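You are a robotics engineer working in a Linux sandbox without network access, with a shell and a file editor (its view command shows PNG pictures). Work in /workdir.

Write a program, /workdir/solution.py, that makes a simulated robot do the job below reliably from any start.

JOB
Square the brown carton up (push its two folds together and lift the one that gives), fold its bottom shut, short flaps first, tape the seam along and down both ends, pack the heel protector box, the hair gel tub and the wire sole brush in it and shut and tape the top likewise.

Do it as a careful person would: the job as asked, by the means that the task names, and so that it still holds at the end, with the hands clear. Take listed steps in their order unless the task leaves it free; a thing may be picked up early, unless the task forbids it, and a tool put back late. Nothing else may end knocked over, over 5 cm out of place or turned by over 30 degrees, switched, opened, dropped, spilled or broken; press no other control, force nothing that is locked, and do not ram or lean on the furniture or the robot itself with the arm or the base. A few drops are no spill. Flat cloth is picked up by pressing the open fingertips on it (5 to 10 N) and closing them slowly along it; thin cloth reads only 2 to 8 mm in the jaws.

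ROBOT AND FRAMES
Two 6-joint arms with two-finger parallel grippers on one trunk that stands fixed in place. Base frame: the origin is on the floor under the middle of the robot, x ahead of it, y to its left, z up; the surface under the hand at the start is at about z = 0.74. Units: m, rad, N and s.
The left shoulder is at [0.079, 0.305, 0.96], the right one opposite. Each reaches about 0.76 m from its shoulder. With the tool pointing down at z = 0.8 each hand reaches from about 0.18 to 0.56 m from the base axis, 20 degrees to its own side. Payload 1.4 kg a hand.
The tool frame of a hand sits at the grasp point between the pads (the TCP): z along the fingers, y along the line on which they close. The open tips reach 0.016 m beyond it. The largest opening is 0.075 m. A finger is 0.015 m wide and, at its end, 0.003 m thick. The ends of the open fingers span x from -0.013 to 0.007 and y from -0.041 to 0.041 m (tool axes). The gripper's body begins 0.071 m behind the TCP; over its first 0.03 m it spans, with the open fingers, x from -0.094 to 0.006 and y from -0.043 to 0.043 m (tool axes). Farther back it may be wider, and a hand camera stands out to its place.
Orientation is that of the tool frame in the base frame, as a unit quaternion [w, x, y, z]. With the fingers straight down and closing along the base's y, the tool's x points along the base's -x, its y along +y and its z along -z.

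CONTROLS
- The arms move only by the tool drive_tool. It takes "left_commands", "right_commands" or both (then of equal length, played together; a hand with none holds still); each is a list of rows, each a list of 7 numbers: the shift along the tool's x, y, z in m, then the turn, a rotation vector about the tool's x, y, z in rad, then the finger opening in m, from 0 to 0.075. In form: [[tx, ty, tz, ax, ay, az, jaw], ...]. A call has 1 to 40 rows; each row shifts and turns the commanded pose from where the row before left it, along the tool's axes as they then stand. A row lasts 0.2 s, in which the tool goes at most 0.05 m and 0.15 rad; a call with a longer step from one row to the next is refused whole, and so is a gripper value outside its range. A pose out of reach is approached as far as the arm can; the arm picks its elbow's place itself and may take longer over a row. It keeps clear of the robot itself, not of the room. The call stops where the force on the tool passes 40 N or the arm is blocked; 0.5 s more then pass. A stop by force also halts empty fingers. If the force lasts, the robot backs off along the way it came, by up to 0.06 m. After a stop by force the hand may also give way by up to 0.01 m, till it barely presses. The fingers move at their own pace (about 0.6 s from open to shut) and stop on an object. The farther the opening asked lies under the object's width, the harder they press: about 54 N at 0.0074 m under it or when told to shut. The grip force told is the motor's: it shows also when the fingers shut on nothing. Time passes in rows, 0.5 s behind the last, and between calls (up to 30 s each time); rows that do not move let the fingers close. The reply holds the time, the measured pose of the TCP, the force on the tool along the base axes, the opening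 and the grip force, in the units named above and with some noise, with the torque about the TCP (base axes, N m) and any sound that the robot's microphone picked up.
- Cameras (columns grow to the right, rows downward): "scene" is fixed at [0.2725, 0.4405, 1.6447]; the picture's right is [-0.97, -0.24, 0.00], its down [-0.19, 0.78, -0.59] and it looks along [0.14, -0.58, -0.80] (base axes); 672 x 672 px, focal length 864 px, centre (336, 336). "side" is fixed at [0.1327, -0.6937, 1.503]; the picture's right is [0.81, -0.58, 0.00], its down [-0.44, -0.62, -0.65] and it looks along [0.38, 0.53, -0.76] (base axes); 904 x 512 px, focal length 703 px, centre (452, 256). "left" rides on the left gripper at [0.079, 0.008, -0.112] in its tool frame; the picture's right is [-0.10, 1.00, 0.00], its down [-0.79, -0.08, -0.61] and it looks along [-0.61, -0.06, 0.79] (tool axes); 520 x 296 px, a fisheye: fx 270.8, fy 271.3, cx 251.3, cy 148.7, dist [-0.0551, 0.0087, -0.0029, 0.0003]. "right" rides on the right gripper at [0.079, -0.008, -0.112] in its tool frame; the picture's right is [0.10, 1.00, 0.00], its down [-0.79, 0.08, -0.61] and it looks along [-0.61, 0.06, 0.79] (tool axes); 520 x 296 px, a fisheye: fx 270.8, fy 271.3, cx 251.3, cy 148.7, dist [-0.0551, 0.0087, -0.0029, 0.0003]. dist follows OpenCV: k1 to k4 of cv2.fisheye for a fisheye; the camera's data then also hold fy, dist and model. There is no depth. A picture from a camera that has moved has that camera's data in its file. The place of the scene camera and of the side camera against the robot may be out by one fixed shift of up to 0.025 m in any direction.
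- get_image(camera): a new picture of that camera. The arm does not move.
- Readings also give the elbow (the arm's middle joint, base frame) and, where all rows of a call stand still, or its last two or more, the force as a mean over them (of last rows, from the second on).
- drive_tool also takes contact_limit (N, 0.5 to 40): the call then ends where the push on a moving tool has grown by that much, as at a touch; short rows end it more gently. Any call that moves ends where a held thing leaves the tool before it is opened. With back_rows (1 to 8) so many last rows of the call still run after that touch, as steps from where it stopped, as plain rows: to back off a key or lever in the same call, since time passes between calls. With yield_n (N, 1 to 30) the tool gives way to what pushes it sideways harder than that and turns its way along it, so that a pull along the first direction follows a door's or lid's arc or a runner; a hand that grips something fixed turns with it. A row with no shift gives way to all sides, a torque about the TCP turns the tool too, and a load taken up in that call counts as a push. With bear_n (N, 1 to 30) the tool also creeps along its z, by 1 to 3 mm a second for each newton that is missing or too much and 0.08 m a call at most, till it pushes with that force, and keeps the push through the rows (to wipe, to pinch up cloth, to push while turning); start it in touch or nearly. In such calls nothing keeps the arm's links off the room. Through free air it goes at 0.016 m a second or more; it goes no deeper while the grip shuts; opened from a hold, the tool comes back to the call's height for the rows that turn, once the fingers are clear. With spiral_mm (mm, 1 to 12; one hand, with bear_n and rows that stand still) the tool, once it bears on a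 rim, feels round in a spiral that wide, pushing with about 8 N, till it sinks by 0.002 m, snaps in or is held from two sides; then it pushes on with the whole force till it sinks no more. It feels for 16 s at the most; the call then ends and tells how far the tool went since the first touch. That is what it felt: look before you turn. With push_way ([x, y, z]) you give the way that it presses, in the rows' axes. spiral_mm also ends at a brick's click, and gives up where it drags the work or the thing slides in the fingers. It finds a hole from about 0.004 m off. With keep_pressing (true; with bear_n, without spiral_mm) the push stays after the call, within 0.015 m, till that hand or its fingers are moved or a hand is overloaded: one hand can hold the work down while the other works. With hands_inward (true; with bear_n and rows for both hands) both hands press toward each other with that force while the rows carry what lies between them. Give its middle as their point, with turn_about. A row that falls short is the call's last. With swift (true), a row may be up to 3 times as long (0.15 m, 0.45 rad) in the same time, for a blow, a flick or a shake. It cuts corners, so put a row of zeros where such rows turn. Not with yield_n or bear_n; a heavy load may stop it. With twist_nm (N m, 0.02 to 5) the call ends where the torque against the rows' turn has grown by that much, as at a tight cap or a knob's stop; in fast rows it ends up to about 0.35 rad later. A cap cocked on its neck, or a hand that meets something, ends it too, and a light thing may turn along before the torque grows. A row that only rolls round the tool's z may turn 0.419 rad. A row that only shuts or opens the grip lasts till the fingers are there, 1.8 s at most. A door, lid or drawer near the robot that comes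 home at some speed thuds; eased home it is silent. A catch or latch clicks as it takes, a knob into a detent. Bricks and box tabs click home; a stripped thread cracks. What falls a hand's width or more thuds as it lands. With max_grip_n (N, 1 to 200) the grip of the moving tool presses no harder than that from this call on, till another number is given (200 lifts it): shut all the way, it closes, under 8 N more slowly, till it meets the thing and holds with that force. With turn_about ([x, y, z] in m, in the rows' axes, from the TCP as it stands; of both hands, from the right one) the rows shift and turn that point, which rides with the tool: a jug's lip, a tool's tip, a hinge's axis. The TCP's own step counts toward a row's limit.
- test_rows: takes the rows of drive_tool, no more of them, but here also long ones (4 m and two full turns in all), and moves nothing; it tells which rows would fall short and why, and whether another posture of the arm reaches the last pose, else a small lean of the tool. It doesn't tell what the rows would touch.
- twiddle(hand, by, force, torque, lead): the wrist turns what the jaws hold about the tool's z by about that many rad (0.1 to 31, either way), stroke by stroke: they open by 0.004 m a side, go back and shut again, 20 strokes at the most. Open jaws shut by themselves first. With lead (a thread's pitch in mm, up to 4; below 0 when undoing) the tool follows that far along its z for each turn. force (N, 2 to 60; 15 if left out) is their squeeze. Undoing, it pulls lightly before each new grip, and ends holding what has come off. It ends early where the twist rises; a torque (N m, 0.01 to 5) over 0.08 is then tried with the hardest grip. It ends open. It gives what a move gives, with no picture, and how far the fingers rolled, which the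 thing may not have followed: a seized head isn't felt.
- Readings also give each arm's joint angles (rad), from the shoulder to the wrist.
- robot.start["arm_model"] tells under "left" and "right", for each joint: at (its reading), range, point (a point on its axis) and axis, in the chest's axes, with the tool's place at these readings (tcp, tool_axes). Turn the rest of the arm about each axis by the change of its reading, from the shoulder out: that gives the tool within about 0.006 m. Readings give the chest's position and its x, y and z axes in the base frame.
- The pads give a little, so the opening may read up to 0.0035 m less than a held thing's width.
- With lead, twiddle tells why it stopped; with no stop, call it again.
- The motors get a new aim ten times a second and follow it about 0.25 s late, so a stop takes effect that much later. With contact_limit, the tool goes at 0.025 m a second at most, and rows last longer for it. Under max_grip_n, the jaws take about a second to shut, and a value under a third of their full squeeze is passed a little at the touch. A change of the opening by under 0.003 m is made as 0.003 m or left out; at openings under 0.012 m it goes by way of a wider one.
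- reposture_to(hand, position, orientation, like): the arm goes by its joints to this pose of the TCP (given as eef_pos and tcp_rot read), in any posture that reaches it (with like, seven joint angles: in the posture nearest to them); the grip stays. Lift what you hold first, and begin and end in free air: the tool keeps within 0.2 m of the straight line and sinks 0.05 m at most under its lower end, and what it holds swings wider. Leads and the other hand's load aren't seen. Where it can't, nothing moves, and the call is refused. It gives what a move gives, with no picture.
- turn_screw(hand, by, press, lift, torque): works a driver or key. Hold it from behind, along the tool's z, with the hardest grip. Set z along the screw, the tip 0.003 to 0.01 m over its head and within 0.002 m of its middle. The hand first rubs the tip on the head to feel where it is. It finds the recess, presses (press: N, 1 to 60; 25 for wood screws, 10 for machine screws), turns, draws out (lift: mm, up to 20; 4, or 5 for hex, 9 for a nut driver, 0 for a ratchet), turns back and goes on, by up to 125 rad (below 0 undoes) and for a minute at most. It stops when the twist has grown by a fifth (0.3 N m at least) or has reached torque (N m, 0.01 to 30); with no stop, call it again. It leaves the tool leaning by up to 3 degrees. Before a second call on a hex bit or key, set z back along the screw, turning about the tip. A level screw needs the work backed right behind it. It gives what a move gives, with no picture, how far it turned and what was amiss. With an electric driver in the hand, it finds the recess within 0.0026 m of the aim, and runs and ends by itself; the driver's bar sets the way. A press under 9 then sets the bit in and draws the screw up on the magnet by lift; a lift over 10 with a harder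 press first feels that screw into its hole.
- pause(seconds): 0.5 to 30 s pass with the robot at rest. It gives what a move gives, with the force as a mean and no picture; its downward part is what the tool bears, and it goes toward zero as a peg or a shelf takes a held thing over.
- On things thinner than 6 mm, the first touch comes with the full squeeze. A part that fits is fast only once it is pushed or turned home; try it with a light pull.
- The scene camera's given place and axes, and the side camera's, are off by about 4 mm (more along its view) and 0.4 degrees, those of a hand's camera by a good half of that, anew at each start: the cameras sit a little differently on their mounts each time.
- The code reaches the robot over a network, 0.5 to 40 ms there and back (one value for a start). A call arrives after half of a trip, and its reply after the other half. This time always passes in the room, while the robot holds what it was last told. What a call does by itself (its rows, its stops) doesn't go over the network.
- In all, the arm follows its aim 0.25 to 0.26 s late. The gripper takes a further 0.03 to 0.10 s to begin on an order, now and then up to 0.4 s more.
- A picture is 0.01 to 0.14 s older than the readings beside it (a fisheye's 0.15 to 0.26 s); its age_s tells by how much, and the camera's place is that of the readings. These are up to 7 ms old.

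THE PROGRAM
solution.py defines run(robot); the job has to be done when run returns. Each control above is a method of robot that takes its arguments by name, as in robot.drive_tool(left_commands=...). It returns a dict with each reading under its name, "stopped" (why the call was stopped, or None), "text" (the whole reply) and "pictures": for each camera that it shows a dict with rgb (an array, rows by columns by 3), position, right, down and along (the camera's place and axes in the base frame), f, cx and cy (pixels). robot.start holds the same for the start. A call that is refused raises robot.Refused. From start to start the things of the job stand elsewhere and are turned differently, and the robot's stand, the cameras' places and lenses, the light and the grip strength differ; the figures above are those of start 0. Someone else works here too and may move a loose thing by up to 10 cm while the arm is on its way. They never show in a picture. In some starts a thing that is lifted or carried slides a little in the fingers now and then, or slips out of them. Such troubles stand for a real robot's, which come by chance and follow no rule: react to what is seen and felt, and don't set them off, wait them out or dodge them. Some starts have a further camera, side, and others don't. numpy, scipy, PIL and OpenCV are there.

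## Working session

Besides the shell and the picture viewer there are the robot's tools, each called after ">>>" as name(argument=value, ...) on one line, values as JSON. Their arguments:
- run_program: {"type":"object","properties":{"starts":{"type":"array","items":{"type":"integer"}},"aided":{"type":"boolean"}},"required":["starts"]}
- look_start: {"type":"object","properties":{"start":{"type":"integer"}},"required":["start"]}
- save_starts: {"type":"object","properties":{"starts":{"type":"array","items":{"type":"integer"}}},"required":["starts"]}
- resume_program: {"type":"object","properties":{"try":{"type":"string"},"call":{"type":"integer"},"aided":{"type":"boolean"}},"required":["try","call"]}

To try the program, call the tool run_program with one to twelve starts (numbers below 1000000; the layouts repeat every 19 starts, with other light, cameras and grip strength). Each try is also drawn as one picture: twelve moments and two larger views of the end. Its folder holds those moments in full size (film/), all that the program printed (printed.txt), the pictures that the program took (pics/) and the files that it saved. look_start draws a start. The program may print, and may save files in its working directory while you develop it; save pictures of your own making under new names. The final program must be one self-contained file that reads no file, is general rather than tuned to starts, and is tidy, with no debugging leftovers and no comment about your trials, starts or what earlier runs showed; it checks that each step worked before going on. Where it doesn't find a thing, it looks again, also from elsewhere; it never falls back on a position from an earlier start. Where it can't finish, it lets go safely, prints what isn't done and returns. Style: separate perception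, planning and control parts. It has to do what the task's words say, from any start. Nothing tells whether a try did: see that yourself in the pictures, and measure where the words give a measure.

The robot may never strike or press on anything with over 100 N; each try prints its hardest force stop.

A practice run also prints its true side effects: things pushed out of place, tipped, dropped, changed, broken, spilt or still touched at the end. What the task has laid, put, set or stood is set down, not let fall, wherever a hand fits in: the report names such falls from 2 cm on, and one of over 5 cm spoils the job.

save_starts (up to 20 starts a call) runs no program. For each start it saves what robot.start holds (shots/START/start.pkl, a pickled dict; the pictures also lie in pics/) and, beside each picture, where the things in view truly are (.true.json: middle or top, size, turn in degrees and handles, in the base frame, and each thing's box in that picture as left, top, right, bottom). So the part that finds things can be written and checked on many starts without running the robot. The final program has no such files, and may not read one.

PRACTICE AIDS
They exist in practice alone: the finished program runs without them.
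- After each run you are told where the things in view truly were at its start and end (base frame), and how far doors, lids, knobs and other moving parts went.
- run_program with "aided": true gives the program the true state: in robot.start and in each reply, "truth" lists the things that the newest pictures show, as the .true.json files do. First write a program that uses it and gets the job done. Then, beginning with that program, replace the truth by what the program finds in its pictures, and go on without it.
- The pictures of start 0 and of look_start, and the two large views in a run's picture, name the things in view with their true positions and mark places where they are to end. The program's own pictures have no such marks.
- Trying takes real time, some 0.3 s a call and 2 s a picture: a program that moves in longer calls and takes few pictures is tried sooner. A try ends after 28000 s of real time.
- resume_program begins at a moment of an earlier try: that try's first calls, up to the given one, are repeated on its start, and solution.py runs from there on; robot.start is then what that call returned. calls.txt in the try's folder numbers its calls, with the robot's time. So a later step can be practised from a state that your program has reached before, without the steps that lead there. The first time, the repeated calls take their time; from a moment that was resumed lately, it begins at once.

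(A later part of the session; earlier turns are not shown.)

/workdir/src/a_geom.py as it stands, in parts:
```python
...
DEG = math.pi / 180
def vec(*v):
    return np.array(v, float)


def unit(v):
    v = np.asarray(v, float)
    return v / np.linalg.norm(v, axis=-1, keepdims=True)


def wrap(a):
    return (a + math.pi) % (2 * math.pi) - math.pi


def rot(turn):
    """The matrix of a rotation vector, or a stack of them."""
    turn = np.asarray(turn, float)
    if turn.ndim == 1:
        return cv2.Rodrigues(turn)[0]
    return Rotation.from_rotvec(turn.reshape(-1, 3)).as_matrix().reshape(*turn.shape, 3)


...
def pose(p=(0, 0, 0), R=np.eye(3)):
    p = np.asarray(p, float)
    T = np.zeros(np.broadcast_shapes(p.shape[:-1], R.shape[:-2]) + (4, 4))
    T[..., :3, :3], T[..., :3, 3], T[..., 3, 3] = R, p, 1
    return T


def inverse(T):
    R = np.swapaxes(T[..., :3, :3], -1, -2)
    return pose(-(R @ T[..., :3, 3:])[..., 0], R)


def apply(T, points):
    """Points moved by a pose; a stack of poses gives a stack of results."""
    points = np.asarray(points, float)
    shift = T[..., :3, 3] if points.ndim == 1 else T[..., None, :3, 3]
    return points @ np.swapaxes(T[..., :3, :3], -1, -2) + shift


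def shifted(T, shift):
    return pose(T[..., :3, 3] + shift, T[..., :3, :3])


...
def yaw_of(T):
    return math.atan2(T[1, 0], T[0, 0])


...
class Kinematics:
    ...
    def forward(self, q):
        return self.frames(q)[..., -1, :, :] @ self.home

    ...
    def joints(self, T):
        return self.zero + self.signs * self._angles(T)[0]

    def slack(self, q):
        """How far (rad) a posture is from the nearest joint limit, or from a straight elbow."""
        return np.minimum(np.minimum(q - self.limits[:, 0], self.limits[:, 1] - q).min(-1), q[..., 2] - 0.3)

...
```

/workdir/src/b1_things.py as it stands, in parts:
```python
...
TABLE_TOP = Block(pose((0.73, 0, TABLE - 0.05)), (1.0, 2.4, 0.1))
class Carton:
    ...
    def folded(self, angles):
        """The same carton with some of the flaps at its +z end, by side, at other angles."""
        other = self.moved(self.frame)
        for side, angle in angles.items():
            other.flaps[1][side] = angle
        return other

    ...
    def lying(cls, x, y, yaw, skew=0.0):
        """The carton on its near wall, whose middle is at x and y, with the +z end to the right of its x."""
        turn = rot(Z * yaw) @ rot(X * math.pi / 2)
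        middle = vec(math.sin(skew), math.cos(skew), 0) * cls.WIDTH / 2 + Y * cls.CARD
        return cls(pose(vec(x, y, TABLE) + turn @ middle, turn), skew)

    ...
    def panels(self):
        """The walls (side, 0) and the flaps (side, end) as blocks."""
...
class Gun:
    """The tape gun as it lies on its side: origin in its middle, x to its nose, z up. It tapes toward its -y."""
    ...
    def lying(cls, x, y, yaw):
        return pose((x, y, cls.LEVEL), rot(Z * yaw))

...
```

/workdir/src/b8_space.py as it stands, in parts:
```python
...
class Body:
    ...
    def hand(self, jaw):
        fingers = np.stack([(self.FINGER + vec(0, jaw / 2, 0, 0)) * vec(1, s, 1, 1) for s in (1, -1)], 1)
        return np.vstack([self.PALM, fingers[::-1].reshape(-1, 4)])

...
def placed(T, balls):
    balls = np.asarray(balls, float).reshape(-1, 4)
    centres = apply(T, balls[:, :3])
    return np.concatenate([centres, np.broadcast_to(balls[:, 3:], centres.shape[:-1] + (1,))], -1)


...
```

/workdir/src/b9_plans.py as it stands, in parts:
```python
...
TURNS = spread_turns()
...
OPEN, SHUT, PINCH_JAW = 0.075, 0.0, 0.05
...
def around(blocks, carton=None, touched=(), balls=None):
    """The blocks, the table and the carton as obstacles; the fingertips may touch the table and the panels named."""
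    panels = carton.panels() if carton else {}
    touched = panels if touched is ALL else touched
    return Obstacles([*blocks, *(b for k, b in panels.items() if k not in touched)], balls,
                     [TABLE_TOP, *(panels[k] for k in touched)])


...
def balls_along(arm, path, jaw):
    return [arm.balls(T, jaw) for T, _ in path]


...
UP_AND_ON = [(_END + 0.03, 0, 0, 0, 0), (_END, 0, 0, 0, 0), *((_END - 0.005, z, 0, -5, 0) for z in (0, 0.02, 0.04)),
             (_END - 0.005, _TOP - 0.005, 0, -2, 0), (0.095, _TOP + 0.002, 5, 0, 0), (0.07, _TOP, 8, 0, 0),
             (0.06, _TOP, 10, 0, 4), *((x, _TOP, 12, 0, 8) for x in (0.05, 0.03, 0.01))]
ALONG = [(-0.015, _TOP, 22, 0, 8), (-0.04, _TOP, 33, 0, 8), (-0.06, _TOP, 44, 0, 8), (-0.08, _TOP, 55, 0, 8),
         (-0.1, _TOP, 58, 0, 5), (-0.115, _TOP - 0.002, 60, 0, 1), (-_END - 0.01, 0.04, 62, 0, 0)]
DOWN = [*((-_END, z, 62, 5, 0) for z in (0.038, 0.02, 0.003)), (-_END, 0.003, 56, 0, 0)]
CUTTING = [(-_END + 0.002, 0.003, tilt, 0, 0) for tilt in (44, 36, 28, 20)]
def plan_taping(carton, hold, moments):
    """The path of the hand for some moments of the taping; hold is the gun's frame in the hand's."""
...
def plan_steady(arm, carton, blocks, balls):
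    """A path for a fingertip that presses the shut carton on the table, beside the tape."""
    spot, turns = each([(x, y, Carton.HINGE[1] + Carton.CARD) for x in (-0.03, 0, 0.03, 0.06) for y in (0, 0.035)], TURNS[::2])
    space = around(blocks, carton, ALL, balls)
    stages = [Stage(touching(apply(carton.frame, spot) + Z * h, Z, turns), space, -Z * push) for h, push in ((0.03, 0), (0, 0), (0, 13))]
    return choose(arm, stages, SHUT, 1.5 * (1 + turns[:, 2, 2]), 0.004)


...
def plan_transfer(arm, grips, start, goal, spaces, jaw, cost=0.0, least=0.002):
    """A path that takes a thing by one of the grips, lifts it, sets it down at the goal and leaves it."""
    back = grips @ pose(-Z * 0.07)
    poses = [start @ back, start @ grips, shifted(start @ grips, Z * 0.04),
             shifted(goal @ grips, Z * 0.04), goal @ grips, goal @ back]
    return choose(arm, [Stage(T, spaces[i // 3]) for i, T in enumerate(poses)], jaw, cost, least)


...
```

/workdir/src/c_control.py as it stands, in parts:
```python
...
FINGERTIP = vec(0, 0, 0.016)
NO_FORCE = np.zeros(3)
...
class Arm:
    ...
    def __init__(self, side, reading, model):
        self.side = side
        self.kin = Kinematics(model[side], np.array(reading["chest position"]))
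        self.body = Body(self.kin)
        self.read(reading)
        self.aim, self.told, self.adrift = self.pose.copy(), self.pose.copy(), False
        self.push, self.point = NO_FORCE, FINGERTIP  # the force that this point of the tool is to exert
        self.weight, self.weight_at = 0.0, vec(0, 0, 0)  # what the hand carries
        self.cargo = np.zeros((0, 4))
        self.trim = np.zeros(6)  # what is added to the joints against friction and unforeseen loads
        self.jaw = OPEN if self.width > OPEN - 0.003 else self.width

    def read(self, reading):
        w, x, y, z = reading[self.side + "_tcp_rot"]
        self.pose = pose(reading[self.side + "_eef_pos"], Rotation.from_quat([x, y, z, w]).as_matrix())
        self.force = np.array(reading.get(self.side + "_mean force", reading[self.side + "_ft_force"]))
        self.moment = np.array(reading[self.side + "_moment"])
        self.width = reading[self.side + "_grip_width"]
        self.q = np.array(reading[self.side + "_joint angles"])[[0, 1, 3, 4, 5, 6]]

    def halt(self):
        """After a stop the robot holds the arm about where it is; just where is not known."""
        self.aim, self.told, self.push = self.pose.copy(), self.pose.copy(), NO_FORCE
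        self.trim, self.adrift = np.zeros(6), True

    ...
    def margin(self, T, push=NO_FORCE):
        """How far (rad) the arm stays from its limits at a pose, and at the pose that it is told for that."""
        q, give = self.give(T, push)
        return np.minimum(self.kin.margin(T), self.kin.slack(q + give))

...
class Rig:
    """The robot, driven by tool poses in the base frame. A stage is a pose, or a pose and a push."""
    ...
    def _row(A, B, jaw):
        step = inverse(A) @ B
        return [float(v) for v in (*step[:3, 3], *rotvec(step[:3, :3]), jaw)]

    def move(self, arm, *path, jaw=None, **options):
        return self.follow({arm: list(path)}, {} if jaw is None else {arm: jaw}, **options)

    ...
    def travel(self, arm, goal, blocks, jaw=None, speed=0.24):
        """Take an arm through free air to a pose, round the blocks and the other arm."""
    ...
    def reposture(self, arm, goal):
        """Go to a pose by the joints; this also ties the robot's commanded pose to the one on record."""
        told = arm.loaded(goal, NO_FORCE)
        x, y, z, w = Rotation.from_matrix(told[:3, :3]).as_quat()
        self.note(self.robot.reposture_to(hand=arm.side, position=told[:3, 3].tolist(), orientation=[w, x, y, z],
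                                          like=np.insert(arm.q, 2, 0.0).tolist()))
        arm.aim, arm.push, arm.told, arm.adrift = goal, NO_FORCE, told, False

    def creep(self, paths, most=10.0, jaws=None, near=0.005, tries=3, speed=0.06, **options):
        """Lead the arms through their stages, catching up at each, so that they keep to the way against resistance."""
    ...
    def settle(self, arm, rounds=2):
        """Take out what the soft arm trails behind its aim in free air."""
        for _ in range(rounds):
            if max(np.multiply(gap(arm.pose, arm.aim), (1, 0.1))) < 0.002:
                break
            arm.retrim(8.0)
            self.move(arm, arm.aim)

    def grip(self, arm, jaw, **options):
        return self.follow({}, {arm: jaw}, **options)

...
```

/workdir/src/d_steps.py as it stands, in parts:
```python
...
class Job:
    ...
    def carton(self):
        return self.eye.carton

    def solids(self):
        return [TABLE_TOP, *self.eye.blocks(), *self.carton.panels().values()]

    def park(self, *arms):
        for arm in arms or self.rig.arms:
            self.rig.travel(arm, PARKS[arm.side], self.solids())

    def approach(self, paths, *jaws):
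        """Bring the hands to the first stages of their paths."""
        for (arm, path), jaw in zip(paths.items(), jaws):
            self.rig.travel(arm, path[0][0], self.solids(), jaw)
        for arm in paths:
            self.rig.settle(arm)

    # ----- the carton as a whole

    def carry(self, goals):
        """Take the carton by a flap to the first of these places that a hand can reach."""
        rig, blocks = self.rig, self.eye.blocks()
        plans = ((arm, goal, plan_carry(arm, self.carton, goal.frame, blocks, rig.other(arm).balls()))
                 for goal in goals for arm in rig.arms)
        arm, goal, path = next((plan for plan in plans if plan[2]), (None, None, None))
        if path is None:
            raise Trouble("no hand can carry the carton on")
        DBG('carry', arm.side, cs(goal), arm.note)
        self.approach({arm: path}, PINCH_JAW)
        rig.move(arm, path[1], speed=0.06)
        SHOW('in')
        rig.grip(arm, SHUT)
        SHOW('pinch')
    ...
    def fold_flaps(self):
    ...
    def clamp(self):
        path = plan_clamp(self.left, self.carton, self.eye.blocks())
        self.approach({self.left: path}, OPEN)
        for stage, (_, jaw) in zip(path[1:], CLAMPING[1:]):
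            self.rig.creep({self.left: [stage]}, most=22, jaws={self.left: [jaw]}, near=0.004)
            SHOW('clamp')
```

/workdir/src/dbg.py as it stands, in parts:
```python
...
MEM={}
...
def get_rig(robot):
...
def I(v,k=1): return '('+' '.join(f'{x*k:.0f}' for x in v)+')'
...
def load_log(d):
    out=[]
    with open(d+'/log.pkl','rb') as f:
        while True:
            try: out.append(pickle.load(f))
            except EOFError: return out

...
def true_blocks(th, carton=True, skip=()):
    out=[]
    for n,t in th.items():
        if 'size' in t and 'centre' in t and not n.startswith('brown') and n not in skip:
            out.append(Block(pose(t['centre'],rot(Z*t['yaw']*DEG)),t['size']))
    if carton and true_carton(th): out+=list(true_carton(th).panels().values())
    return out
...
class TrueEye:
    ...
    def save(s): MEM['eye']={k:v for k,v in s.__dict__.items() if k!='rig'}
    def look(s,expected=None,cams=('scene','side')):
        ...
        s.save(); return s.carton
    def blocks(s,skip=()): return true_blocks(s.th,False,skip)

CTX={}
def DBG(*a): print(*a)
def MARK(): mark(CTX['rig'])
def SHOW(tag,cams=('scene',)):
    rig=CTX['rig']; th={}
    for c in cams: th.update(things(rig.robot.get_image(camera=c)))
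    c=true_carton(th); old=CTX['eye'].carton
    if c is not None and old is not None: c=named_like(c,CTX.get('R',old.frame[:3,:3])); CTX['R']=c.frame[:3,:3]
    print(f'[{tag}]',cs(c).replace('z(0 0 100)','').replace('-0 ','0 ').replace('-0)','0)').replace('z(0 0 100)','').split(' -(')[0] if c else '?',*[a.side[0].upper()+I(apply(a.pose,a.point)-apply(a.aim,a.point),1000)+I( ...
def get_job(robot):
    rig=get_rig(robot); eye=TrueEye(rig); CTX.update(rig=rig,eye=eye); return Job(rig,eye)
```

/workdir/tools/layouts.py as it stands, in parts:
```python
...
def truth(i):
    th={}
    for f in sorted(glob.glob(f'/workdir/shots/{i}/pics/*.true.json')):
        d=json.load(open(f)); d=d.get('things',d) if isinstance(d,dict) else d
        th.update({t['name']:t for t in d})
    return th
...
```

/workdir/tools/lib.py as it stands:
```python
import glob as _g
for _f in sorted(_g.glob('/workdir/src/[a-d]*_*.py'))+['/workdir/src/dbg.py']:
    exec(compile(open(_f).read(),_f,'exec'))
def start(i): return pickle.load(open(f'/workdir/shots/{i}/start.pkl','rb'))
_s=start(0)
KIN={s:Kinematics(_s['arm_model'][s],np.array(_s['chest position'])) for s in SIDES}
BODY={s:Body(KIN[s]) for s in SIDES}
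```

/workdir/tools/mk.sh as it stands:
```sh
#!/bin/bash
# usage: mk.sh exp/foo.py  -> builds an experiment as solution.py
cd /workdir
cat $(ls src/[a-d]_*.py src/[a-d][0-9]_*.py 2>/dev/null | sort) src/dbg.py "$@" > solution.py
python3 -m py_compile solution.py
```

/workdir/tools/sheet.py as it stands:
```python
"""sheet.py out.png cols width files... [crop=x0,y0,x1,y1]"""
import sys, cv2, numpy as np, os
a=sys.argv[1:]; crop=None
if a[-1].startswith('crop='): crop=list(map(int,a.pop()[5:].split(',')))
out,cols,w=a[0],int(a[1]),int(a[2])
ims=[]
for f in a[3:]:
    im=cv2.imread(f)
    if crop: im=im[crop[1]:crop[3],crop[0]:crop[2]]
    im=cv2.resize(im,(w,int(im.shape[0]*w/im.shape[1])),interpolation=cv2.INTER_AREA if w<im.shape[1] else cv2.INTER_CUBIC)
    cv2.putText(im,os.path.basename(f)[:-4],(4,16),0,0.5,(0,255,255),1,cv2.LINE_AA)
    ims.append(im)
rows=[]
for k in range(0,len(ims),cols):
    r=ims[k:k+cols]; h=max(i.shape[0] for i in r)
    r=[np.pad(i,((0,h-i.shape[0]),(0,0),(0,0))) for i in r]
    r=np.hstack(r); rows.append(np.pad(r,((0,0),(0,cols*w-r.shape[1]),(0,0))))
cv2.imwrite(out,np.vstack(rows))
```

```bash
cd /workdir; python3 - <<'E'
p='src/d_steps.py'; s=open(p).read()
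s=s.replace("""    def solids(self):
        return [TABLE_TOP, *self.eye.blocks(), *self.carton.panels().values()]
""","""    def solids(self):
        return [TABLE_TOP, *self.eye.blocks(), *self.carton.panels().values()]

    def take(self, arm, path, jaw, name, balls, weight, heavy_at):
        \"\"\"Grip a thing along the first half of a transfer and lift it.\"\"\"
        rig = self.rig
        self.approach({arm: path}, jaw)
        rig.move(arm, path[1], speed=0.08)
        rig.settle(arm)
        rig.grip(arm, SHUT)
        hold = inverse(arm.pose) @ self.eye.lift(name)
        arm.carry(placed(hold, balls), weight, apply(hold, heavy_at))
        rig.move(arm, path[2], speed=0.08)
        DBG('took', name, arm.width, I(hold[:3, 3], 1000))
        return hold

    def put(self, arm, path, jaw, name, goal):
        \"\"\"Set the held thing down along the second half of a transfer and leave it.\"\"\"
        rig = self.rig
        rig.travel(arm, path[3][0], self.solids(), speed=0.18)
        rig.settle(arm)
        rig.move(arm, path[4], speed=0.06)
        arm.carry()
        rig.move(arm, (path[4][0], -Z * 2), speed=0.06)
        rig.move(arm, path[4], jaw=jaw)
        rig.grip(arm, jaw)
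        rig.move(arm, path[5], speed=0.1)
        self.eye.set_down(name, goal)
""")
s+='''
    # ----- the tape

    def plan_gun(self, grip, start, goal):
        space = around(self.eye.blocks(but="gun"), self.carton, balls=self.left.balls())
        return plan_transfer(self.right, grip[None], start, goal, (space, space), OPEN)

    def move_gun(self, goal):
        path = self.plan_gun(Gun.CARRYING, self.eye.gun, goal)
        self.take(self.right, path, OPEN, "gun", Gun.BALLS, Gun.WEIGHT, Gun.HEAVY_AT)
        self.put(self.right, path, OPEN, "gun", goal)

    def draw_gun(self, hold, moments):
        for stage in plan_taping(self.carton, hold, moments):
            self.rig.creep({self.right: [stage]}, most=10, tries=2, speed=0.05)
            ROLLER()

    def tape(self):
        left, right, rig, rack = self.left, self.right, self.rig, self.eye.gun
        fetch = self.plan_gun(Gun.TAPING, rack, rack)
        hold = self.take(right, fetch, OPEN, "gun", Gun.BALLS, Gun.WEIGHT, Gun.HEAVY_AT)
        self.clamp()
        self.eye.look(self.carton.folded(dict.fromkeys(range(4), 90 * DEG)))
        right.point = apply(hold, Gun.ROLLER)
        self.approach({right: plan_taping(self.carton, hold, UP_AND_ON)}, None)
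        MEM['tape'] = hold, rack, fetch
        MARK()
        self.lay_tape(hold)
        self.put(right, fetch, OPEN, "gun", rack)

    def lay_tape(self, hold):
        left, right, rig, u = self.left, self.right, self.rig, self.carton.frame[:3, 0]
        hold = inverse(right.pose) @ self.eye.see_held("gun", right.pose @ hold)
        right.point = apply(hold, Gun.ROLLER)
        self.draw_gun(hold, UP_AND_ON[1:])
        left.trim = np.zeros(6)
        rig.move(left, shifted(left.pose, Z * 0.03 - u * 0.03), shifted(left.pose, Z * 0.06 - u * 0.1), speed=0.1)
        self.park(left)
        self.draw_gun(hold, ALONG)
        SHOW('over'); MARK()
        self.tape_down(hold)

    def tape_down(self, hold):
        left, right, rig = self.left, self.right, self.rig
        balls = np.vstack(balls_along(right, plan_taping(self.carton, hold, ALONG[-1:] + DOWN), Gun.HANDLE))
        steady = plan_steady(left, self.carton, self.eye.blocks(), balls)
        DBG(left.note)
        self.approach({left: steady}, SHUT)
        rig.creep({left: steady[1:]}, tries=2)
        SHOW('steady')
        self.draw_gun(hold, DOWN)
        SHOW('down', ('scene', 'side'))
        left.trim = np.zeros(6)
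        rig.move(left, steady[0], speed=0.1)
        self.park(left)
        for stage in plan_taping(self.carton, hold, CUTTING):
            rig.creep({right: [stage]}, tries=1, speed=0.05)
            ROLLER()
            if "snap" in rig.reply["text"]:
                break
        rig.move(right, shifted(right.aim, -self.carton.frame[:3, 0] * 0.04 + Z * 0.02), speed=0.06)
        SHOW('cut')
'''
open(p,'w').write(s)
p='src/c_control.py'; s=open(p).read()
s=s.replace("""        self.push, self.point = NO_FORCE, FINGERTIP  # the force that this point of the tool is to exert
        self.weight, self.weight_at = 0.0, vec(0, 0, 0)  # what the hand carries
        self.cargo = np.zeros((0, 4))
""","""        self.push = NO_FORCE  # the force that the working point of the tool is to exert
        self.carry()
""")
s=s.replace("""    def halt(self):""","""    def carry(self, cargo=np.zeros((0, 4)), weight=0.0, weight_at=np.zeros(3)):
        \"\"\"Note what the hand holds: its balls, its weight and where that acts.\"\"\"
        self.cargo, self.weight, self.weight_at, self.point = cargo, weight, weight_at, FINGERTIP

    def halt(self):""")
open(p,'w').write(s)
p='src/dbg.py'; s=open(p).read()
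s=s.replace("""    def blocks(s,skip=()): return true_blocks(s.th,False,skip)
""","""    NAMES={'gun':'red tape gun','box':'heel protector box','tub':'hair gel tub','brush':'wire sole brush'}
    held=()
    def frame(s,name): t=s.th[s.NAMES[name]]; return pose(t['centre'],rot(Z*t['yaw']*DEG))
    @property
    def gun(s): return s.frame('gun')
    def blocks(s,but=None):
        out=true_blocks(s.th,False,[s.NAMES.get(n) for n in (but,'gun',*s.held)])
        return out+(Gun.blocks(s.gun) if 'gun' not in (but,*s.held) and 'red tape gun' in s.th else [])
    def lift(s,name): s.look(); s.held=(*s.held,name); s.save(); return s.frame(name)
    def set_down(s,name,goal):
        s.held=tuple(n for n in s.held if n!=name); s.look(); print('set',name,I(s.frame(name)[:3,3]-goal[:3,3],1000),round(wrap(yaw_of(s.frame(name))-yaw_of(goal))/DEG),'tilt',s.th[s.NAMES[name]].get('tilt'))
    def see_held(s,name,T):
        s.look(); t=s.th[s.NAMES[name]]; c=np.array(t['centre']); d=unit(c-t['handles'][0]); e=unit(-T[:3,:3]@vec(-0.095,-0.0177,0))
        print('held off',I((c-T[:3,3])@s.carton.frame[:3,:3],1000),I(np.cross(e,d)@s.carton.frame[:3,:3]/DEG)); return pose(c,rot(np.cross(e,d))@T[:3,:3])
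""")
s+='''def ROLLER():
    R=CTX['rig'].right; c=CTX['eye'].carton
    print(I((apply(R.pose,R.point)-apply(R.aim,R.point))@c.frame[:3,:3],1000)+I(R.force@c.frame[:3,:3]),end=' ')
'''
open(p,'w').write(s)
E
python3 - <<'E'
exec(open('/workdir/tools/layouts.py').read().split("if __name__")[0])
for i in (0,3,5):
    t=truth(i)['red tape gun']; print(t, apply(inverse(pose(t['centre'],rot(Z*t['yaw']*DEG))),t['handles'][0]))
E
cat > exp/j2.py <<'E'
def run(robot):
    j=get_job(robot); c=j.eye.look()
    try: j.fold_flaps(); j.park(j.right); j.eye.look(); j.move_gun(Gun.lying(0.39,-0.62,30*DEG)); MARK(); j.tape(); j.park(); j.eye.look(); MARK()
    except Trouble as e: print('TROUBLE',e)
E
tools/mk.sh exp/j2.py
```

```text
{'name': 'red tape gun', 'centre': [0.46, -0.673, 0.769], 'size': [0.307, 0.125, 0.058], 'yaw': 5.0, 'tilt': 0, 'foot_top_z': [0.74, 0.798], 'handles': [[0.369, -0.698, 0.769]], 'box': [688, 494, 783, 512]} [-0.0928 -0.017   0.    ]
{'name': 'red tape gun', 'centre': [0.346, -0.496, 0.769], 'size': [0.307, 0.125, 0.058], 'yaw': -6.0, 'tilt': 0, 'foot_top_z': [0.74, 0.798], 'handles': [[0.251, -0.504, 0.769]], 'box': [468, 372, 623, 451]} [-0.0936 -0.0179  0.    ]
{'name': 'red tape gun', 'centre': [0.417, -0.515, 0.769], 'size': [0.307, 0.125, 0.058], 'yaw': -14.0, 'tilt': 0, 'foot_top_z': [0.74, 0.798], 'handles': [[0.322, -0.509, 0.769]], 'box': [337, 116, 457, 167]} [-0.0936 -0.0172  0.    ]
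```

>>> resume_program(try="064", call=137, aided=true)

```text
refused: try: one of 053_start0, 054_start0, 055_start0, 056_start0, 057_start0, 058_start0, 059_start0, 060_start0, 061_start0, 062_start0, 063_start0, 064_start0
```

>>> resume_program(try="064_start0", call=137, aided=true)

```text
start 0: the program crashed; ended at 189 s after 79 calls; force stops 0; side effects: none; picture: runs/065_start0/film.png
truly, at the start (base frame, m): brown carton middle [0.43, -0.27, 0.742], turned -58.0 degrees; heel protector box middle [0.326, 0.103, 0.764], turned -165.0 degrees; brown carton inside top [0.394, -0.292, 0.808], turned -58.0 degrees; hair gel tub middle [0.406, 0.044, 0.766], turned -168.0 degrees; wire sole brush middle [0.383, -0.042, 0.761], turned -171.0 degrees; brown carton front bottom flap middle [0.361, -0.312, 0.742], turned to 0.0 degrees (shut 90.0, open 0.0); brown carton left bottom flap middle [0.346, -0.28, 0.748], turned to 0.0 degrees (shut 90.0, open 0.0); brown carton back bottom flap middle [0.429, -0.423, 0.75], turned to 0.0 degrees (shut 90.0, open 0.0); brown carton left wall middle [0.412, -0.24, 0.748], turned to 2.0 degrees (shut 90.0, open 0.0); brown carton back wall middle [0.498, -0.381, 0.75], turned to 178.0 degrees (shut 90.0, open 0.0); brown carton left top flap middle [0.478, -0.199, 0.748], turned to 0.0 degrees (shut 90.0, open 0.0); brown carton front top flap middle [0.499, -0.227, 0.742], turned to 0.0 degrees (shut 90.0, open 0.0); brown carton back top flap middle [0.567, -0.338, 0.75], turned to 0.0 degrees (shut 90.0, open 0.0); red tape gun middle [0.46, -0.673, 0.769], turned 5.0 degrees; goods board middle [0.366, 0.038, 0.744], turned -168.0 degrees; carton leaflet middle [0.785, -0.317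, 0.873], turned -107.0 degrees
truly, at the end (base frame, m): brown carton middle [0.484, -0.162, 0.854], turned -102.0 degrees; heel protector box middle [0.326, 0.105, 0.764], turned -165.0 degrees; brown carton inside top [0.55, -0.176, 0.896], turned -102.0 degrees; hair gel tub middle [0.405, 0.046, 0.766], turned -168.0 degrees; wire sole brush middle [0.379, -0.011, 0.761], turned -175.0 degrees; brown carton front bottom flap middle [0.485, -0.162, 0.935], turned to 0.2 degrees (shut 90.0, open 0.0); brown carton left bottom flap middle [0.563, -0.111, 0.898], turned to 91.2 degrees (shut 90.0, open 0.0); brown carton left wall middle [0.571, -0.079, 0.854], turned to 87.9 degrees (shut 90.0, open 0.0); brown carton front top flap middle [0.484, -0.162, 0.773], turned to -1.3 degrees (shut 90.0, open 0.0); goods board middle [0.366, 0.04, 0.744], turned -168.0 degrees; brown carton left top flap middle [0.571, -0.08, 0.777], turned to 1.4 degrees (shut 90.0, open 0.0); brown carton back bottom flap middle [0.615, -0.195, 0.935], turned to -1.3 degrees (shut 90.0, open 0.0); brown carton right bottom flap middle [0.53, -0.266, 0.929], turned to 21.9 degrees (shut 90.0, open 0.0); brown carton back wall middle [0.614, -0.195, 0.854], turned to 92.1 degrees (shut 90.0, open 0.0); brown carton right wall middle [0.527, -0.278, 0.854], turned to 87.9 degrees (shut 90.0, open 0.0); brown carton back top flap middle [0.613, -0.195, 0.773], turned to 1.2 degrees (shut 90.0, open 0.0)
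truly, parts that move: brown carton front bottom flap turns from 90 (shut) to 0 (open) degrees: 0 at the start, -1 to 0.2 on the way, 0.2 at the end; brown carton left bottom flap turns from 90 (shut) to 0 (open) degrees: 0 at the start, -0.9 to 165.8 on the way, 91.2 at the end; brown carton back bottom flap turns from 90 (shut) to 0 (open) degrees: 0 at the start, -3.1 to 1 on the way, -1.3 at the end; brown carton left wall turns from 90 (shut) to 0 (open) degrees: 2 at the start, 2 to 93.1 on the way, 87.9 at the end; brown carton back wall turns from 90 (shut) to 0 (open) degrees: 178 at the start, 87 to 178 on the way, 92.1 at the end; brown carton left top flap turns from 90 (shut) to 0 (open) degrees: 0 at the start, 0 to 4.4 on the way, 1.4 at the end; brown carton front top flap turns from 90 (shut) to 0 (open) degrees: 0 at the start, -2 to 3 on the way, -1.3 at the end; brown carton back top flap turns from 90 (shut) to 0 (open) degrees: 0 at the start, -0.5 to 3.2 on the way, 1.2 at the end
-1) L(-12 27 -83)(1 -1 -1) R(-25 -29 -59)(-1 -1 5)
[roll] c(413 -181 854) yaw-59  sk2 +(22 -1 92 0) L(-14 26 -85)(-1 -1 -2) R(-1 0 -4)(-0 1 -1)
[roll] c(430 -179 854) yaw-64  sk2 +(22 -1 92 0) L(-15 23 -82)(-0 -0 1) R(-1 0 -4)(-1 0 -1)
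[roll] c(436 -180 854) yaw-66  sk2 +(22 -1 91 0) L(-15 20 -82)(-2 2 1) R(-1 0 -4)(0 -0 -0)
[roll] c(439 -180 854) yaw-67  sk2 +(22 -1 91 0) L(-15 18 -83)(-1 1 2) R(-1 0 -4)(-1 1 -2)
[roll] c(441 -181 854) yaw-67  sk2 +(22 -1 91 0) L(-15 17 -83)(-1 1 3) R(-1 0 -4)(-0 1 -0)
[let go] c(445 -181 854) yaw-68  sk1 +(22 -1 91 0) L(-1 -1 -5)(2 -3 -1) R(-1 0 -4)(-0 0 -1)
MARK  t 165.9 call 187
  <left hand out of reach, approached as far as the arm can: row 1 (row 1: the arm would meet the robot's body; short by 0.021 m and 0.07 rad)>[pinch] c(549 -178 854) yaw-102  sk2 +(22 -1 91 0) L(-22 15 -68)(-2 1 3) R(-1 0 -3)(-0 0 -1)
MARK  t 174.1 call 196
[roll] c(549 -178 854) yaw-102  sk2 +(22 -1 91 0) L(-23 19 -82)(2 -3 -1) R(-1 0 -3)(0 0 -0)
[roll] c(549 -178 854) yaw-102  sk2 +(22 -1 91 0) L(-21 19 -80)(2 -1 0) R(-1 0 -3)(0 -0 -1)
[roll] c(549 -178 854) yaw-102  sk2 +(22 -1 91 0) L(-20 19 -82)(-0 1 1) R(-1 0 -3)(-1 -0 -0)
[roll] c(549 -178 854) yaw-102  sk2 +(22 -1 91 0) L(-18 18 -82)(-0 0 1) R(-1 0 -3)(-0 0 0)
[roll] c(549 -178 854) yaw-102  sk2 +(22 -1 91 0) L(-16 17 -83)(1 1 1) R(-1 0 -3)(0 -0 -1)
[let go] c(549 -178 854) yaw-102  sk2 +(22 -1 91 0) L(-1 1 -3)(3 -4 -3) R(-1 0 -3)(-0 -0 0)
MARK  t 185.7 call 213
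Traceback (most recent call last):
  File "solution.py", line 1509, in run
    try: j.fold_flaps(); j.park(j.right); j.eye.look(); j.move_gun(Gun.lying(0.39,-0.62,30*DEG)); MARK(); j.tape(); j.park(); j.eye.look(); MARK()
                                                        ~~~~~~~~~~^^^^^^^^^^^^^^^^^^^^^^^^^^^^^^
  File "solution.py", line 1246, in move_gun
    self.take(self.right, path, OPEN, "gun", Gun.BALLS, Gun.WEIGHT, Gun.HEAVY_AT)
    ~~~~~~~~~^^^^^^^^^^^^^^^^^^^^^^^^^^^^^^^^^^^^^^^^^^^^^^^^^^^^^^^^^^^^^^^^^^^^
  File "solution.py", line 1076, in take
    self.approach({arm: path}, jaw)
    ~~~~~~~~~~~~~^^^^^^^^^^^^^^^^^^
  File "solution.py", line 1106, in approach
    self.rig.travel(arm, path[0][0], self.solids(), jaw)
                         ~~~~^^^
TypeError: 'NoneType' object is not subscriptable
```

```bash
cd /workdir; head -14 runs/065_start0/printed.txt | cut -c1-330; cat runs/065_start0/calls.txt | sed -n 136,150p | cut -c1-200; cat > tmp/t.py <<'E'
exec(open('/workdir/tools/lib.py').read())
for e in load_log('runs/065_start0')[:6]:
    a=e['left']; print(e['t'],I(a['pose'][:3,3],1000),I(a['aim'][:3,3],1000),'z',I(a['aim'][:3,2],100),I(a['q']/DEG),I(KIN['left'].joints(a['told'])/DEG),I(e['right']['pose'][:3,3],1000),e['stop'])
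E
python3 tmp/t.py; python3 -c "
import pickle;s=pickle.load(open('/workdir/shots/0/start.pkl','rb'));print(s['text'][:1500])"; python3 tools/sheet.py tmp/a.png 2 640 $(ls runs/065_start0/film/*.png | sed -n '1p;2p')
```

```text
resume at [125.5      0.3166  -0.1683   0.9809   0.4662  -0.2746   0.99  ] nearest 0.0003464101615137453
  <left hand out of reach, approached as far as the arm can: row 9 (row 9: the arm would meet the robot's body; short by 0.023 m and 0.105 rad)>[pinch] c(416 -222 854) yaw-56  sk2 +(17 -1 92 -1) L(-11 26 -77)(-0 -0 -1) R(-1 -0 -3)(0 -0 -1)
MARK  t 133.2 call 147
(0.28, 0.0097, 0.01)
[down] c(401 -192 864) yaw-55 z(6 -10 99) sk3 +(24 -1 92 -1) L(-12 27 -83)(0 -1 -2) R(17 -11 35)(-6 -7 31)
[pinched 0.0238] c(395 -192 854) yaw-53  sk3 +(22 -1 92 -1) L(-12 27 -83)(1 -1 -1) R(-25 -29 -59)(-1 -1 5)
[roll] c(413 -181 854) yaw-59  sk2 +(22 -1 92 0) L(-14 26 -85)(-1 -1 -2) R(-1 0 -4)(-0 1 -1)
[roll] c(430 -179 854) yaw-64  sk2 +(22 -1 92 0) L(-15 23 -82)(-0 -0 1) R(-1 0 -4)(-1 0 -1)
[roll] c(436 -180 854) yaw-66  sk2 +(22 -1 91 0) L(-15 20 -82)(-2 2 1) R(-1 0 -4)(0 -0 -0)
[roll] c(439 -180 854) yaw-67  sk2 +(22 -1 91 0) L(-15 18 -83)(-1 1 2) R(-1 0 -4)(-1 1 -2)
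[roll] c(441 -181 854) yaw-67  sk2 +(22 -1 91 0) L(-15 17 -83)(-1 1 3) R(-1 0 -4)(-0 1 -0)
[let go] c(445 -181 854) yaw-68  sk1 +(22 -1 91 0) L(-1 -1 -5)(2 -3 -1) R(-1 0 -4)(-0 0 -1)
MARK  t 165.9 call 187
  <left hand out of reach, approached as far as the arm can: row 1 (row 1: the arm would meet the robot's body; short by 0.021 m and 0.07 rad)>[pinch] c(549 -178 854) yaw-102  sk2 +(22 -1 91 0) L(-22 15 -68)(-2 1 3) R(-1 0 -3)(-0 0 -1)
136 124.5 s get_image
137 125.5 s pause
138 125.5 s get_image
139 125.6 s get_image
140 128.0 s drive_tool
141 130.1 s drive_tool
142 131.0 s drive_tool
143 132.1 s drive_tool
144 132.1 s get_image
145 132.2 s get_image
146 132.2 s get_image
147 133.2 s pause
148 134.9 s drive_tool
149 135.8 s drive_tool
150 136.7 s drive_tool
128.0 (188 -202 880) (188 -202 880) z (17 -91 -37) (76 27 124 -39 87 -18) (76 27 124 -39 87 -18) (466 -274 990) out of reach
130.1 (290 -198 943) (293 -198 946) z (60 -79 -9) (70 28 122 -54 107 1) (70 28 122 -55 107 1) (466 -274 990) None
131.0 (290 -197 943) (293 -198 946) z (60 -79 -9) (70 28 122 -54 107 1) (70 28 122 -55 107 1) (466 -274 990) None
132.1 (283 -173 873) (293 -198 946) z (60 -79 -9) (70 31 124 -46 107 1) (70 31 124 -45 107 1) (466 -275 990) None
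134.9 (283 -173 872) (293 -198 946) z (60 -79 -9) (70 31 124 -46 107 1) (70 31 124 -45 107 1) (512 -341 986) None
135.8 (282 -173 872) (293 -198 946) z (60 -79 -9) (70 31 124 -46 107 1) (70 31 124 -45 107 1) (507 -335 952) None
time_s: 0.0
left_eef_pos: [0.3079, 0.3736, 0.9506]
left_tcp_rot: [-0.003, -0.002, 1.0, 0.006]
left_ft_force: [-0.3, 0.5, -0.3]
left_moment: [0.0, 0.0, -0.02]
left_grip_width: 0.0749
left_gripper_force: 0.1
left_joint angles: [-0.239, 0.12, 0.0, 1.815, 1.21, 1.585, -0.237]
left_elbow: [0.1101, 0.3122, 1.222]
right_eef_pos: [0.3694, -0.3476, 0.9527]
right_tcp_rot: [-0.001, -0.004, 1.0, -0.003]
right_ft_force: [0.4, 0.1, 0.8]
right_moment: [-0.02, 0.0, 0.0]
right_grip_width: 0.0749
right_gripper_force: 0.0
right_joint angles: [-0.131, 0.328, 0.0, 1.55, 1.264, 1.576, -0.136]
right_elbow: [0.1639, -0.3139, 1.2099]
chest position: [0.0001, 0.0001, 0.9598]
chest axes: [[1.0, 0.0, 0.0], [0.0, 1.0, 0.0], [0.0, 0.0, 1.0]]
```

```bash
cd /workdir; awk '/^def run/{f=1} f' runs/041_start15/solution.py | cut -c1-260; head -c 1200 runs/041_start15/printed.txt
```

```text
def run(robot):
    rig=get_rig(robot); L,R=rig.arms; rng=np.random.default_rng(1); out=[]
    def rows(A,path,jaw):
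        P=[A]+path; return [Rig._row(a,b,jaw) for a,b in zip(P,P[1:])]
    n=0
    while n<130:
        TR=pose([rng.uniform(.3,.5),rng.uniform(-.25,.12),rng.uniform(.85,1.05)],TURNS[rng.integers(len(TURNS))])
        if R.kin.margin(TR)<0.15: continue
        Rl=TURNS[rng.integers(len(TURNS))]; p=TR[:3,3]+rng.normal(0,0.05,3); d=unit(vec(0,1,0)+rng.normal(0,0.4,3))
        path=[pose(p+d*s,Rl) for s in np.arange(0.3,-0.1,-0.004)]
        gaps=np.array([apart(L.balls(T,0.0),R.balls(TR,0.0)) for T in path])
        if gaps.min()>-0.01 or gaps[0]<0.08: continue
        i=int(np.argmax(gaps<0.07)); path=path[i:i+36]; gaps=gaps[i:i+36]
        if gaps.min()>-0.005 or L.kin.margin(np.array(path)).min()<0.1: continue
        n+=1
        try: t=robot.test_rows(left_commands=rows(L.told,[L.told,path[0]]+path,0.0),right_commands=rows(R.told,[TR,TR]+[TR]*len(path),0.0))['text']
        except robot.Refused as e: t='REF'+str(e)
        out.append((TR,path,t))
        if n<3: print(t[:500])
    pickle.dump(out,open('probe.pkl','wb'))
left hand would fall short: row 32, 33, 34, 35, 36, 37, 38 (row 32: the arm would meet the other arm; short by 0.004 m and 0.0 rad; no clear posture reaches the last pose from here)
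right hand would fall short: row 1, 2, 3, 4, 5, 6, 7, 8, 9, 10, 11, 12, 13, 14, 15, 16, 17, 18, 19, 20, 21, 22, 23, 24, 25, 26, 27, 28, 29, 30, 31, 32, 33, 34, 35, 36, 37, 38 (row 1: the arm would meet the other arm; short by 0.106 m and 1.379 rad; another posture of the arm reaches the last pose)
```

View /workdir/tmp/a.png

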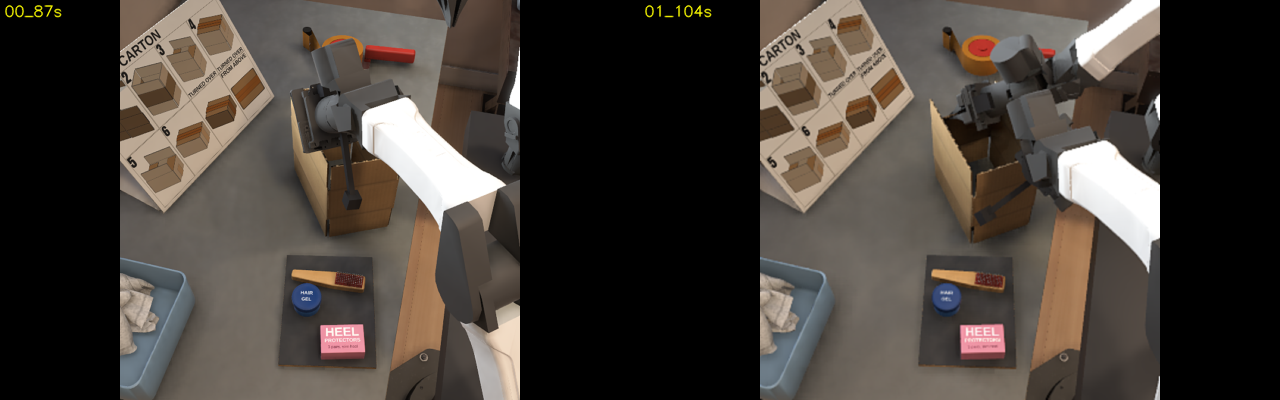

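```bash
cd /workdir; cat > exp/p2.py <<'E'
def run(robot):
    rig=get_rig(robot); L,R=rig.arms; rng=np.random.default_rng(1); out=[]
    rig.reposture(L,pose((0.1,0.65,1.0),hand(1.4))); rig.reposture(R,pose((0.1,-0.65,1.0),hand(-1.4)))
    def rows(A,path,jaw):
        P=[A]+path; return [Rig._row(a,b,jaw) for a,b in zip(P,P[1:])]
    n=0
    while n<420:
        a=(L,R)[n%2]; s=(1,-1)[n%2]
        q1=a.kin.joints(pose([rng.uniform(.0,.3),s*rng.uniform(-.3,.25),rng.uniform(.76,1.15)],TURNS[rng.integers(len(TURNS))]))
        if a.kin.slack(q1)<0.03: continue
        T=a.kin.forward(q1)
        if a.kin.margin(T)<0.03 or a.balls(T,0.0)[2:,2].min()<0.75: continue
        q0=q1.copy(); q0[0]=q1[0]-s*0; h=math.atan2(*(apply(T,a.kin.centre)-a.kin.base)[1::-1])
        if -s*h<0.9: continue
        sg=a.kin.signs[0]
        qa=q1.copy(); qa[0]=q1[0]+sg*(-s*0.7-h)
        qs=[a.kin.joints(a.told)+(qa-a.kin.joints(a.told))*k/6 for k in range(1,7)]
        qs+=[qa+np.eye(6)[0]*sg*-s*0.03*k for k in range(1,35)]
        qs=[q for q in qs if a.kin.slack(q)>0.01]
        n+=1
        try: t=robot.test_rows(**{a.side+'_commands':rows(a.told,[a.kin.forward(q) for q in qs],0.0)})['text']
        except robot.Refused as e: t='REF'+str(e)
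        out.append((a.side,np.array(qs),t))
        if n<4: print(t[:300])
    pickle.dump(out,open('probe.pkl','wb'))
E
tools/mk.sh exp/p2.py
```

```text
(no output)
```

>>> run_program(starts=[1])

```text
start 1: the program ran to its end; ended at 17 s after 422 calls; force stops 0; side effects: none; picture: runs/066_start1/film.png
truly, at the start (base frame, m): heel protector box middle [0.443, 0.249, 0.764], turned 47.0 degrees; brown carton inside top [0.351, -0.052, 0.808], turned -110.0 degrees; hair gel tub middle [0.344, 0.259, 0.766], turned 44.0 degrees; wire sole brush middle [0.318, 0.343, 0.761], turned 41.0 degrees; brown carton front bottom flap middle [0.314, -0.039, 0.742], turned to 0.0 degrees (shut 90.0, open 0.0); brown carton back bottom flap middle [0.27, -0.161, 0.75], turned to 0.0 degrees (shut 90.0, open 0.0); brown carton left bottom flap middle [0.329, -0.007, 0.748], turned to 0.0 degrees (shut 90.0, open 0.0); brown carton right bottom flap middle [0.261, -0.195, 0.744], turned to -0.0 degrees (shut 90.0, open 0.0); brown carton back wall middle [0.346, -0.188, 0.75], turned to 178.0 degrees (shut 90.0, open 0.0); brown carton left wall middle [0.402, -0.033, 0.748], turned to 2.0 degrees (shut 90.0, open 0.0); brown carton right wall middle [0.334, -0.222, 0.744], turned to 2.0 degrees (shut 90.0, open 0.0); brown carton left top flap middle [0.475, -0.059, 0.748], turned to 0.0 degrees (shut 90.0, open 0.0); brown carton front top flap middle [0.467, -0.094, 0.742], turned to 0.0 degrees (shut 90.0, open 0.0); brown carton back top flap middle [0.423, -0.216, 0.75], turned to 0.0 degrees (shut 90.0, open 0.0); goods board middle [0.375, 0.284, 0.744], turned 44.0 degrees; brown carton right top flap middle [0.407, -0.248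, 0.744], turned to -0.0 degrees (shut 90.0, open 0.0)
truly, at the end (base frame, m): heel protector box middle [0.443, 0.249, 0.764], turned 47.0 degrees; brown carton inside top [0.351, -0.052, 0.808], turned -110.0 degrees; hair gel tub middle [0.344, 0.259, 0.766], turned 44.0 degrees; wire sole brush middle [0.318, 0.343, 0.761], turned 41.0 degrees; massage ball middle [-0.114, -0.866, 0.776], turned 90.0 degrees; felt tray middle [-0.08, -0.9, 0.755], turned 90.0 degrees; red tape gun middle [0.392, -0.469, 0.769], turned 3.0 degrees
truly, parts that move: brown carton front bottom flap turns from 90 (shut) to 0 (open) degrees: 0 at the start, 0 to 0 on the way, 0 at the end; brown carton back bottom flap turns from 90 (shut) to 0 (open) degrees: 0 at the start, 0 to 0 on the way, 0 at the end; brown carton left bottom flap turns from 90 (shut) to 0 (open) degrees: 0 at the start, 0 to 0 on the way, 0 at the end; brown carton right bottom flap turns from 90 (shut) to 0 (open) degrees: -0 at the start, -0 to -0 on the way, -0 at the end; brown carton back wall turns from 90 (shut) to 0 (open) degrees: 178 at the start, 178 to 178 on the way, 178 at the end; brown carton left wall turns from 90 (shut) to 0 (open) degrees: 2 at the start, 2 to 2 on the way, 2 at the end; brown carton right wall turns from 90 (shut) to 0 (open) degrees: 2 at the start, 2 to 2 on the way, 2 at the end; brown carton left top flap turns from 90 (shut) to 0 (open) degrees: 0 at the start, 0 to 0 on the way, 0 at the end
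left hand would fall short: row 19, 20, 21, 22, 23, 24, 25, 26, 27, 28, 29, 30, 31, 32, 33, 34, 35, 36, 37, 38, 39, 40 (row 19: the arm would meet the robot's body; short by 0.007 m and 0.017 rad; no clear posture reaches the last pose from here)
right hand would fall short: row 39, 40 (row 39: the arm would meet the robot's body; short by 0.012 m and 0.035 rad; no clear posture reaches the last pose from here; it does with the tool turned by [-0.087, 0.192, 0.157] rad about the base axes)
left hand would fall short: row 33, 34, 35, 36, 37, 38, 39, 40 (row 33: the arm would meet the other arm; short by 0.016 m and 0.035 rad; no clear posture reaches the last pose from here)
```

```bash
cd /workdir; cat > tmp/t.py <<'E'
exec(open('/workdir/tools/lib.py').read())
import re
D=pickle.load(open('runs/066_start1/probe.pkl','rb'))
free=[];hit=[]
for side,qs,t in D:
    m=re.search(r'\(row (\d+): ([^;]*);',t); k=int(m.group(1))-1 if m else len(qs)
    if k<7: continue
    B=BODY[side].balls(qs,BODY[side].hand(0.0))[:,3:]; B[...,1]*=1 if side=='left' else -1
    free+=list(B[max(6,k-3):k])
    if m and 'body' in m.group(2): hit.append(B[k])
free=np.array(free);hit=np.array(hit);print(free.shape,hit.shape)
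pickle.dump((free,hit),open('tmp/body.pkl','wb'))
# free-space picture: slices of the region covered by free balls
S=1000; tiles=[]
for z in (0.77,0.82,0.87,0.92,0.97,1.02,1.07,1.12,1.17,1.22):
    im=np.zeros((300,600,3),np.uint8)
    for b in free.reshape(-1,4):
        r2=b[3]**2-(b[2]-z)**2
        if r2>0:
            for s in (1,-1): cv2.circle(im,(int(300-s*b[1]*S),int(250-b[0]*S)),int(math.sqrt(r2)*S),(255,255,255),-1)
    for x in (0,0.1,0.2): cv2.line(im,(0,int(250-x*S)),(600,int(250-x*S)),(0,0,255))
    for y in (-.2,-.1,0,0.1,0.2): cv2.line(im,(int(300+y*S),0),(int(300+y*S),300),(0,0,255))
    cv2.putText(im,str(z),(4,290),0,0.8,(0,255,255),2); tiles.append(cv2.resize(im,(400,200),interpolation=cv2.INTER_AREA))
tiles+=[tiles[0]*0]*2
cv2.imwrite('tmp/a.png',np.vstack([np.hstack(tiles[k:k+3]) for k in range(0,12,3)]))
E
python3 tmp/t.py
```

```text
(1124, 49, 4) (276, 49, 4)
```

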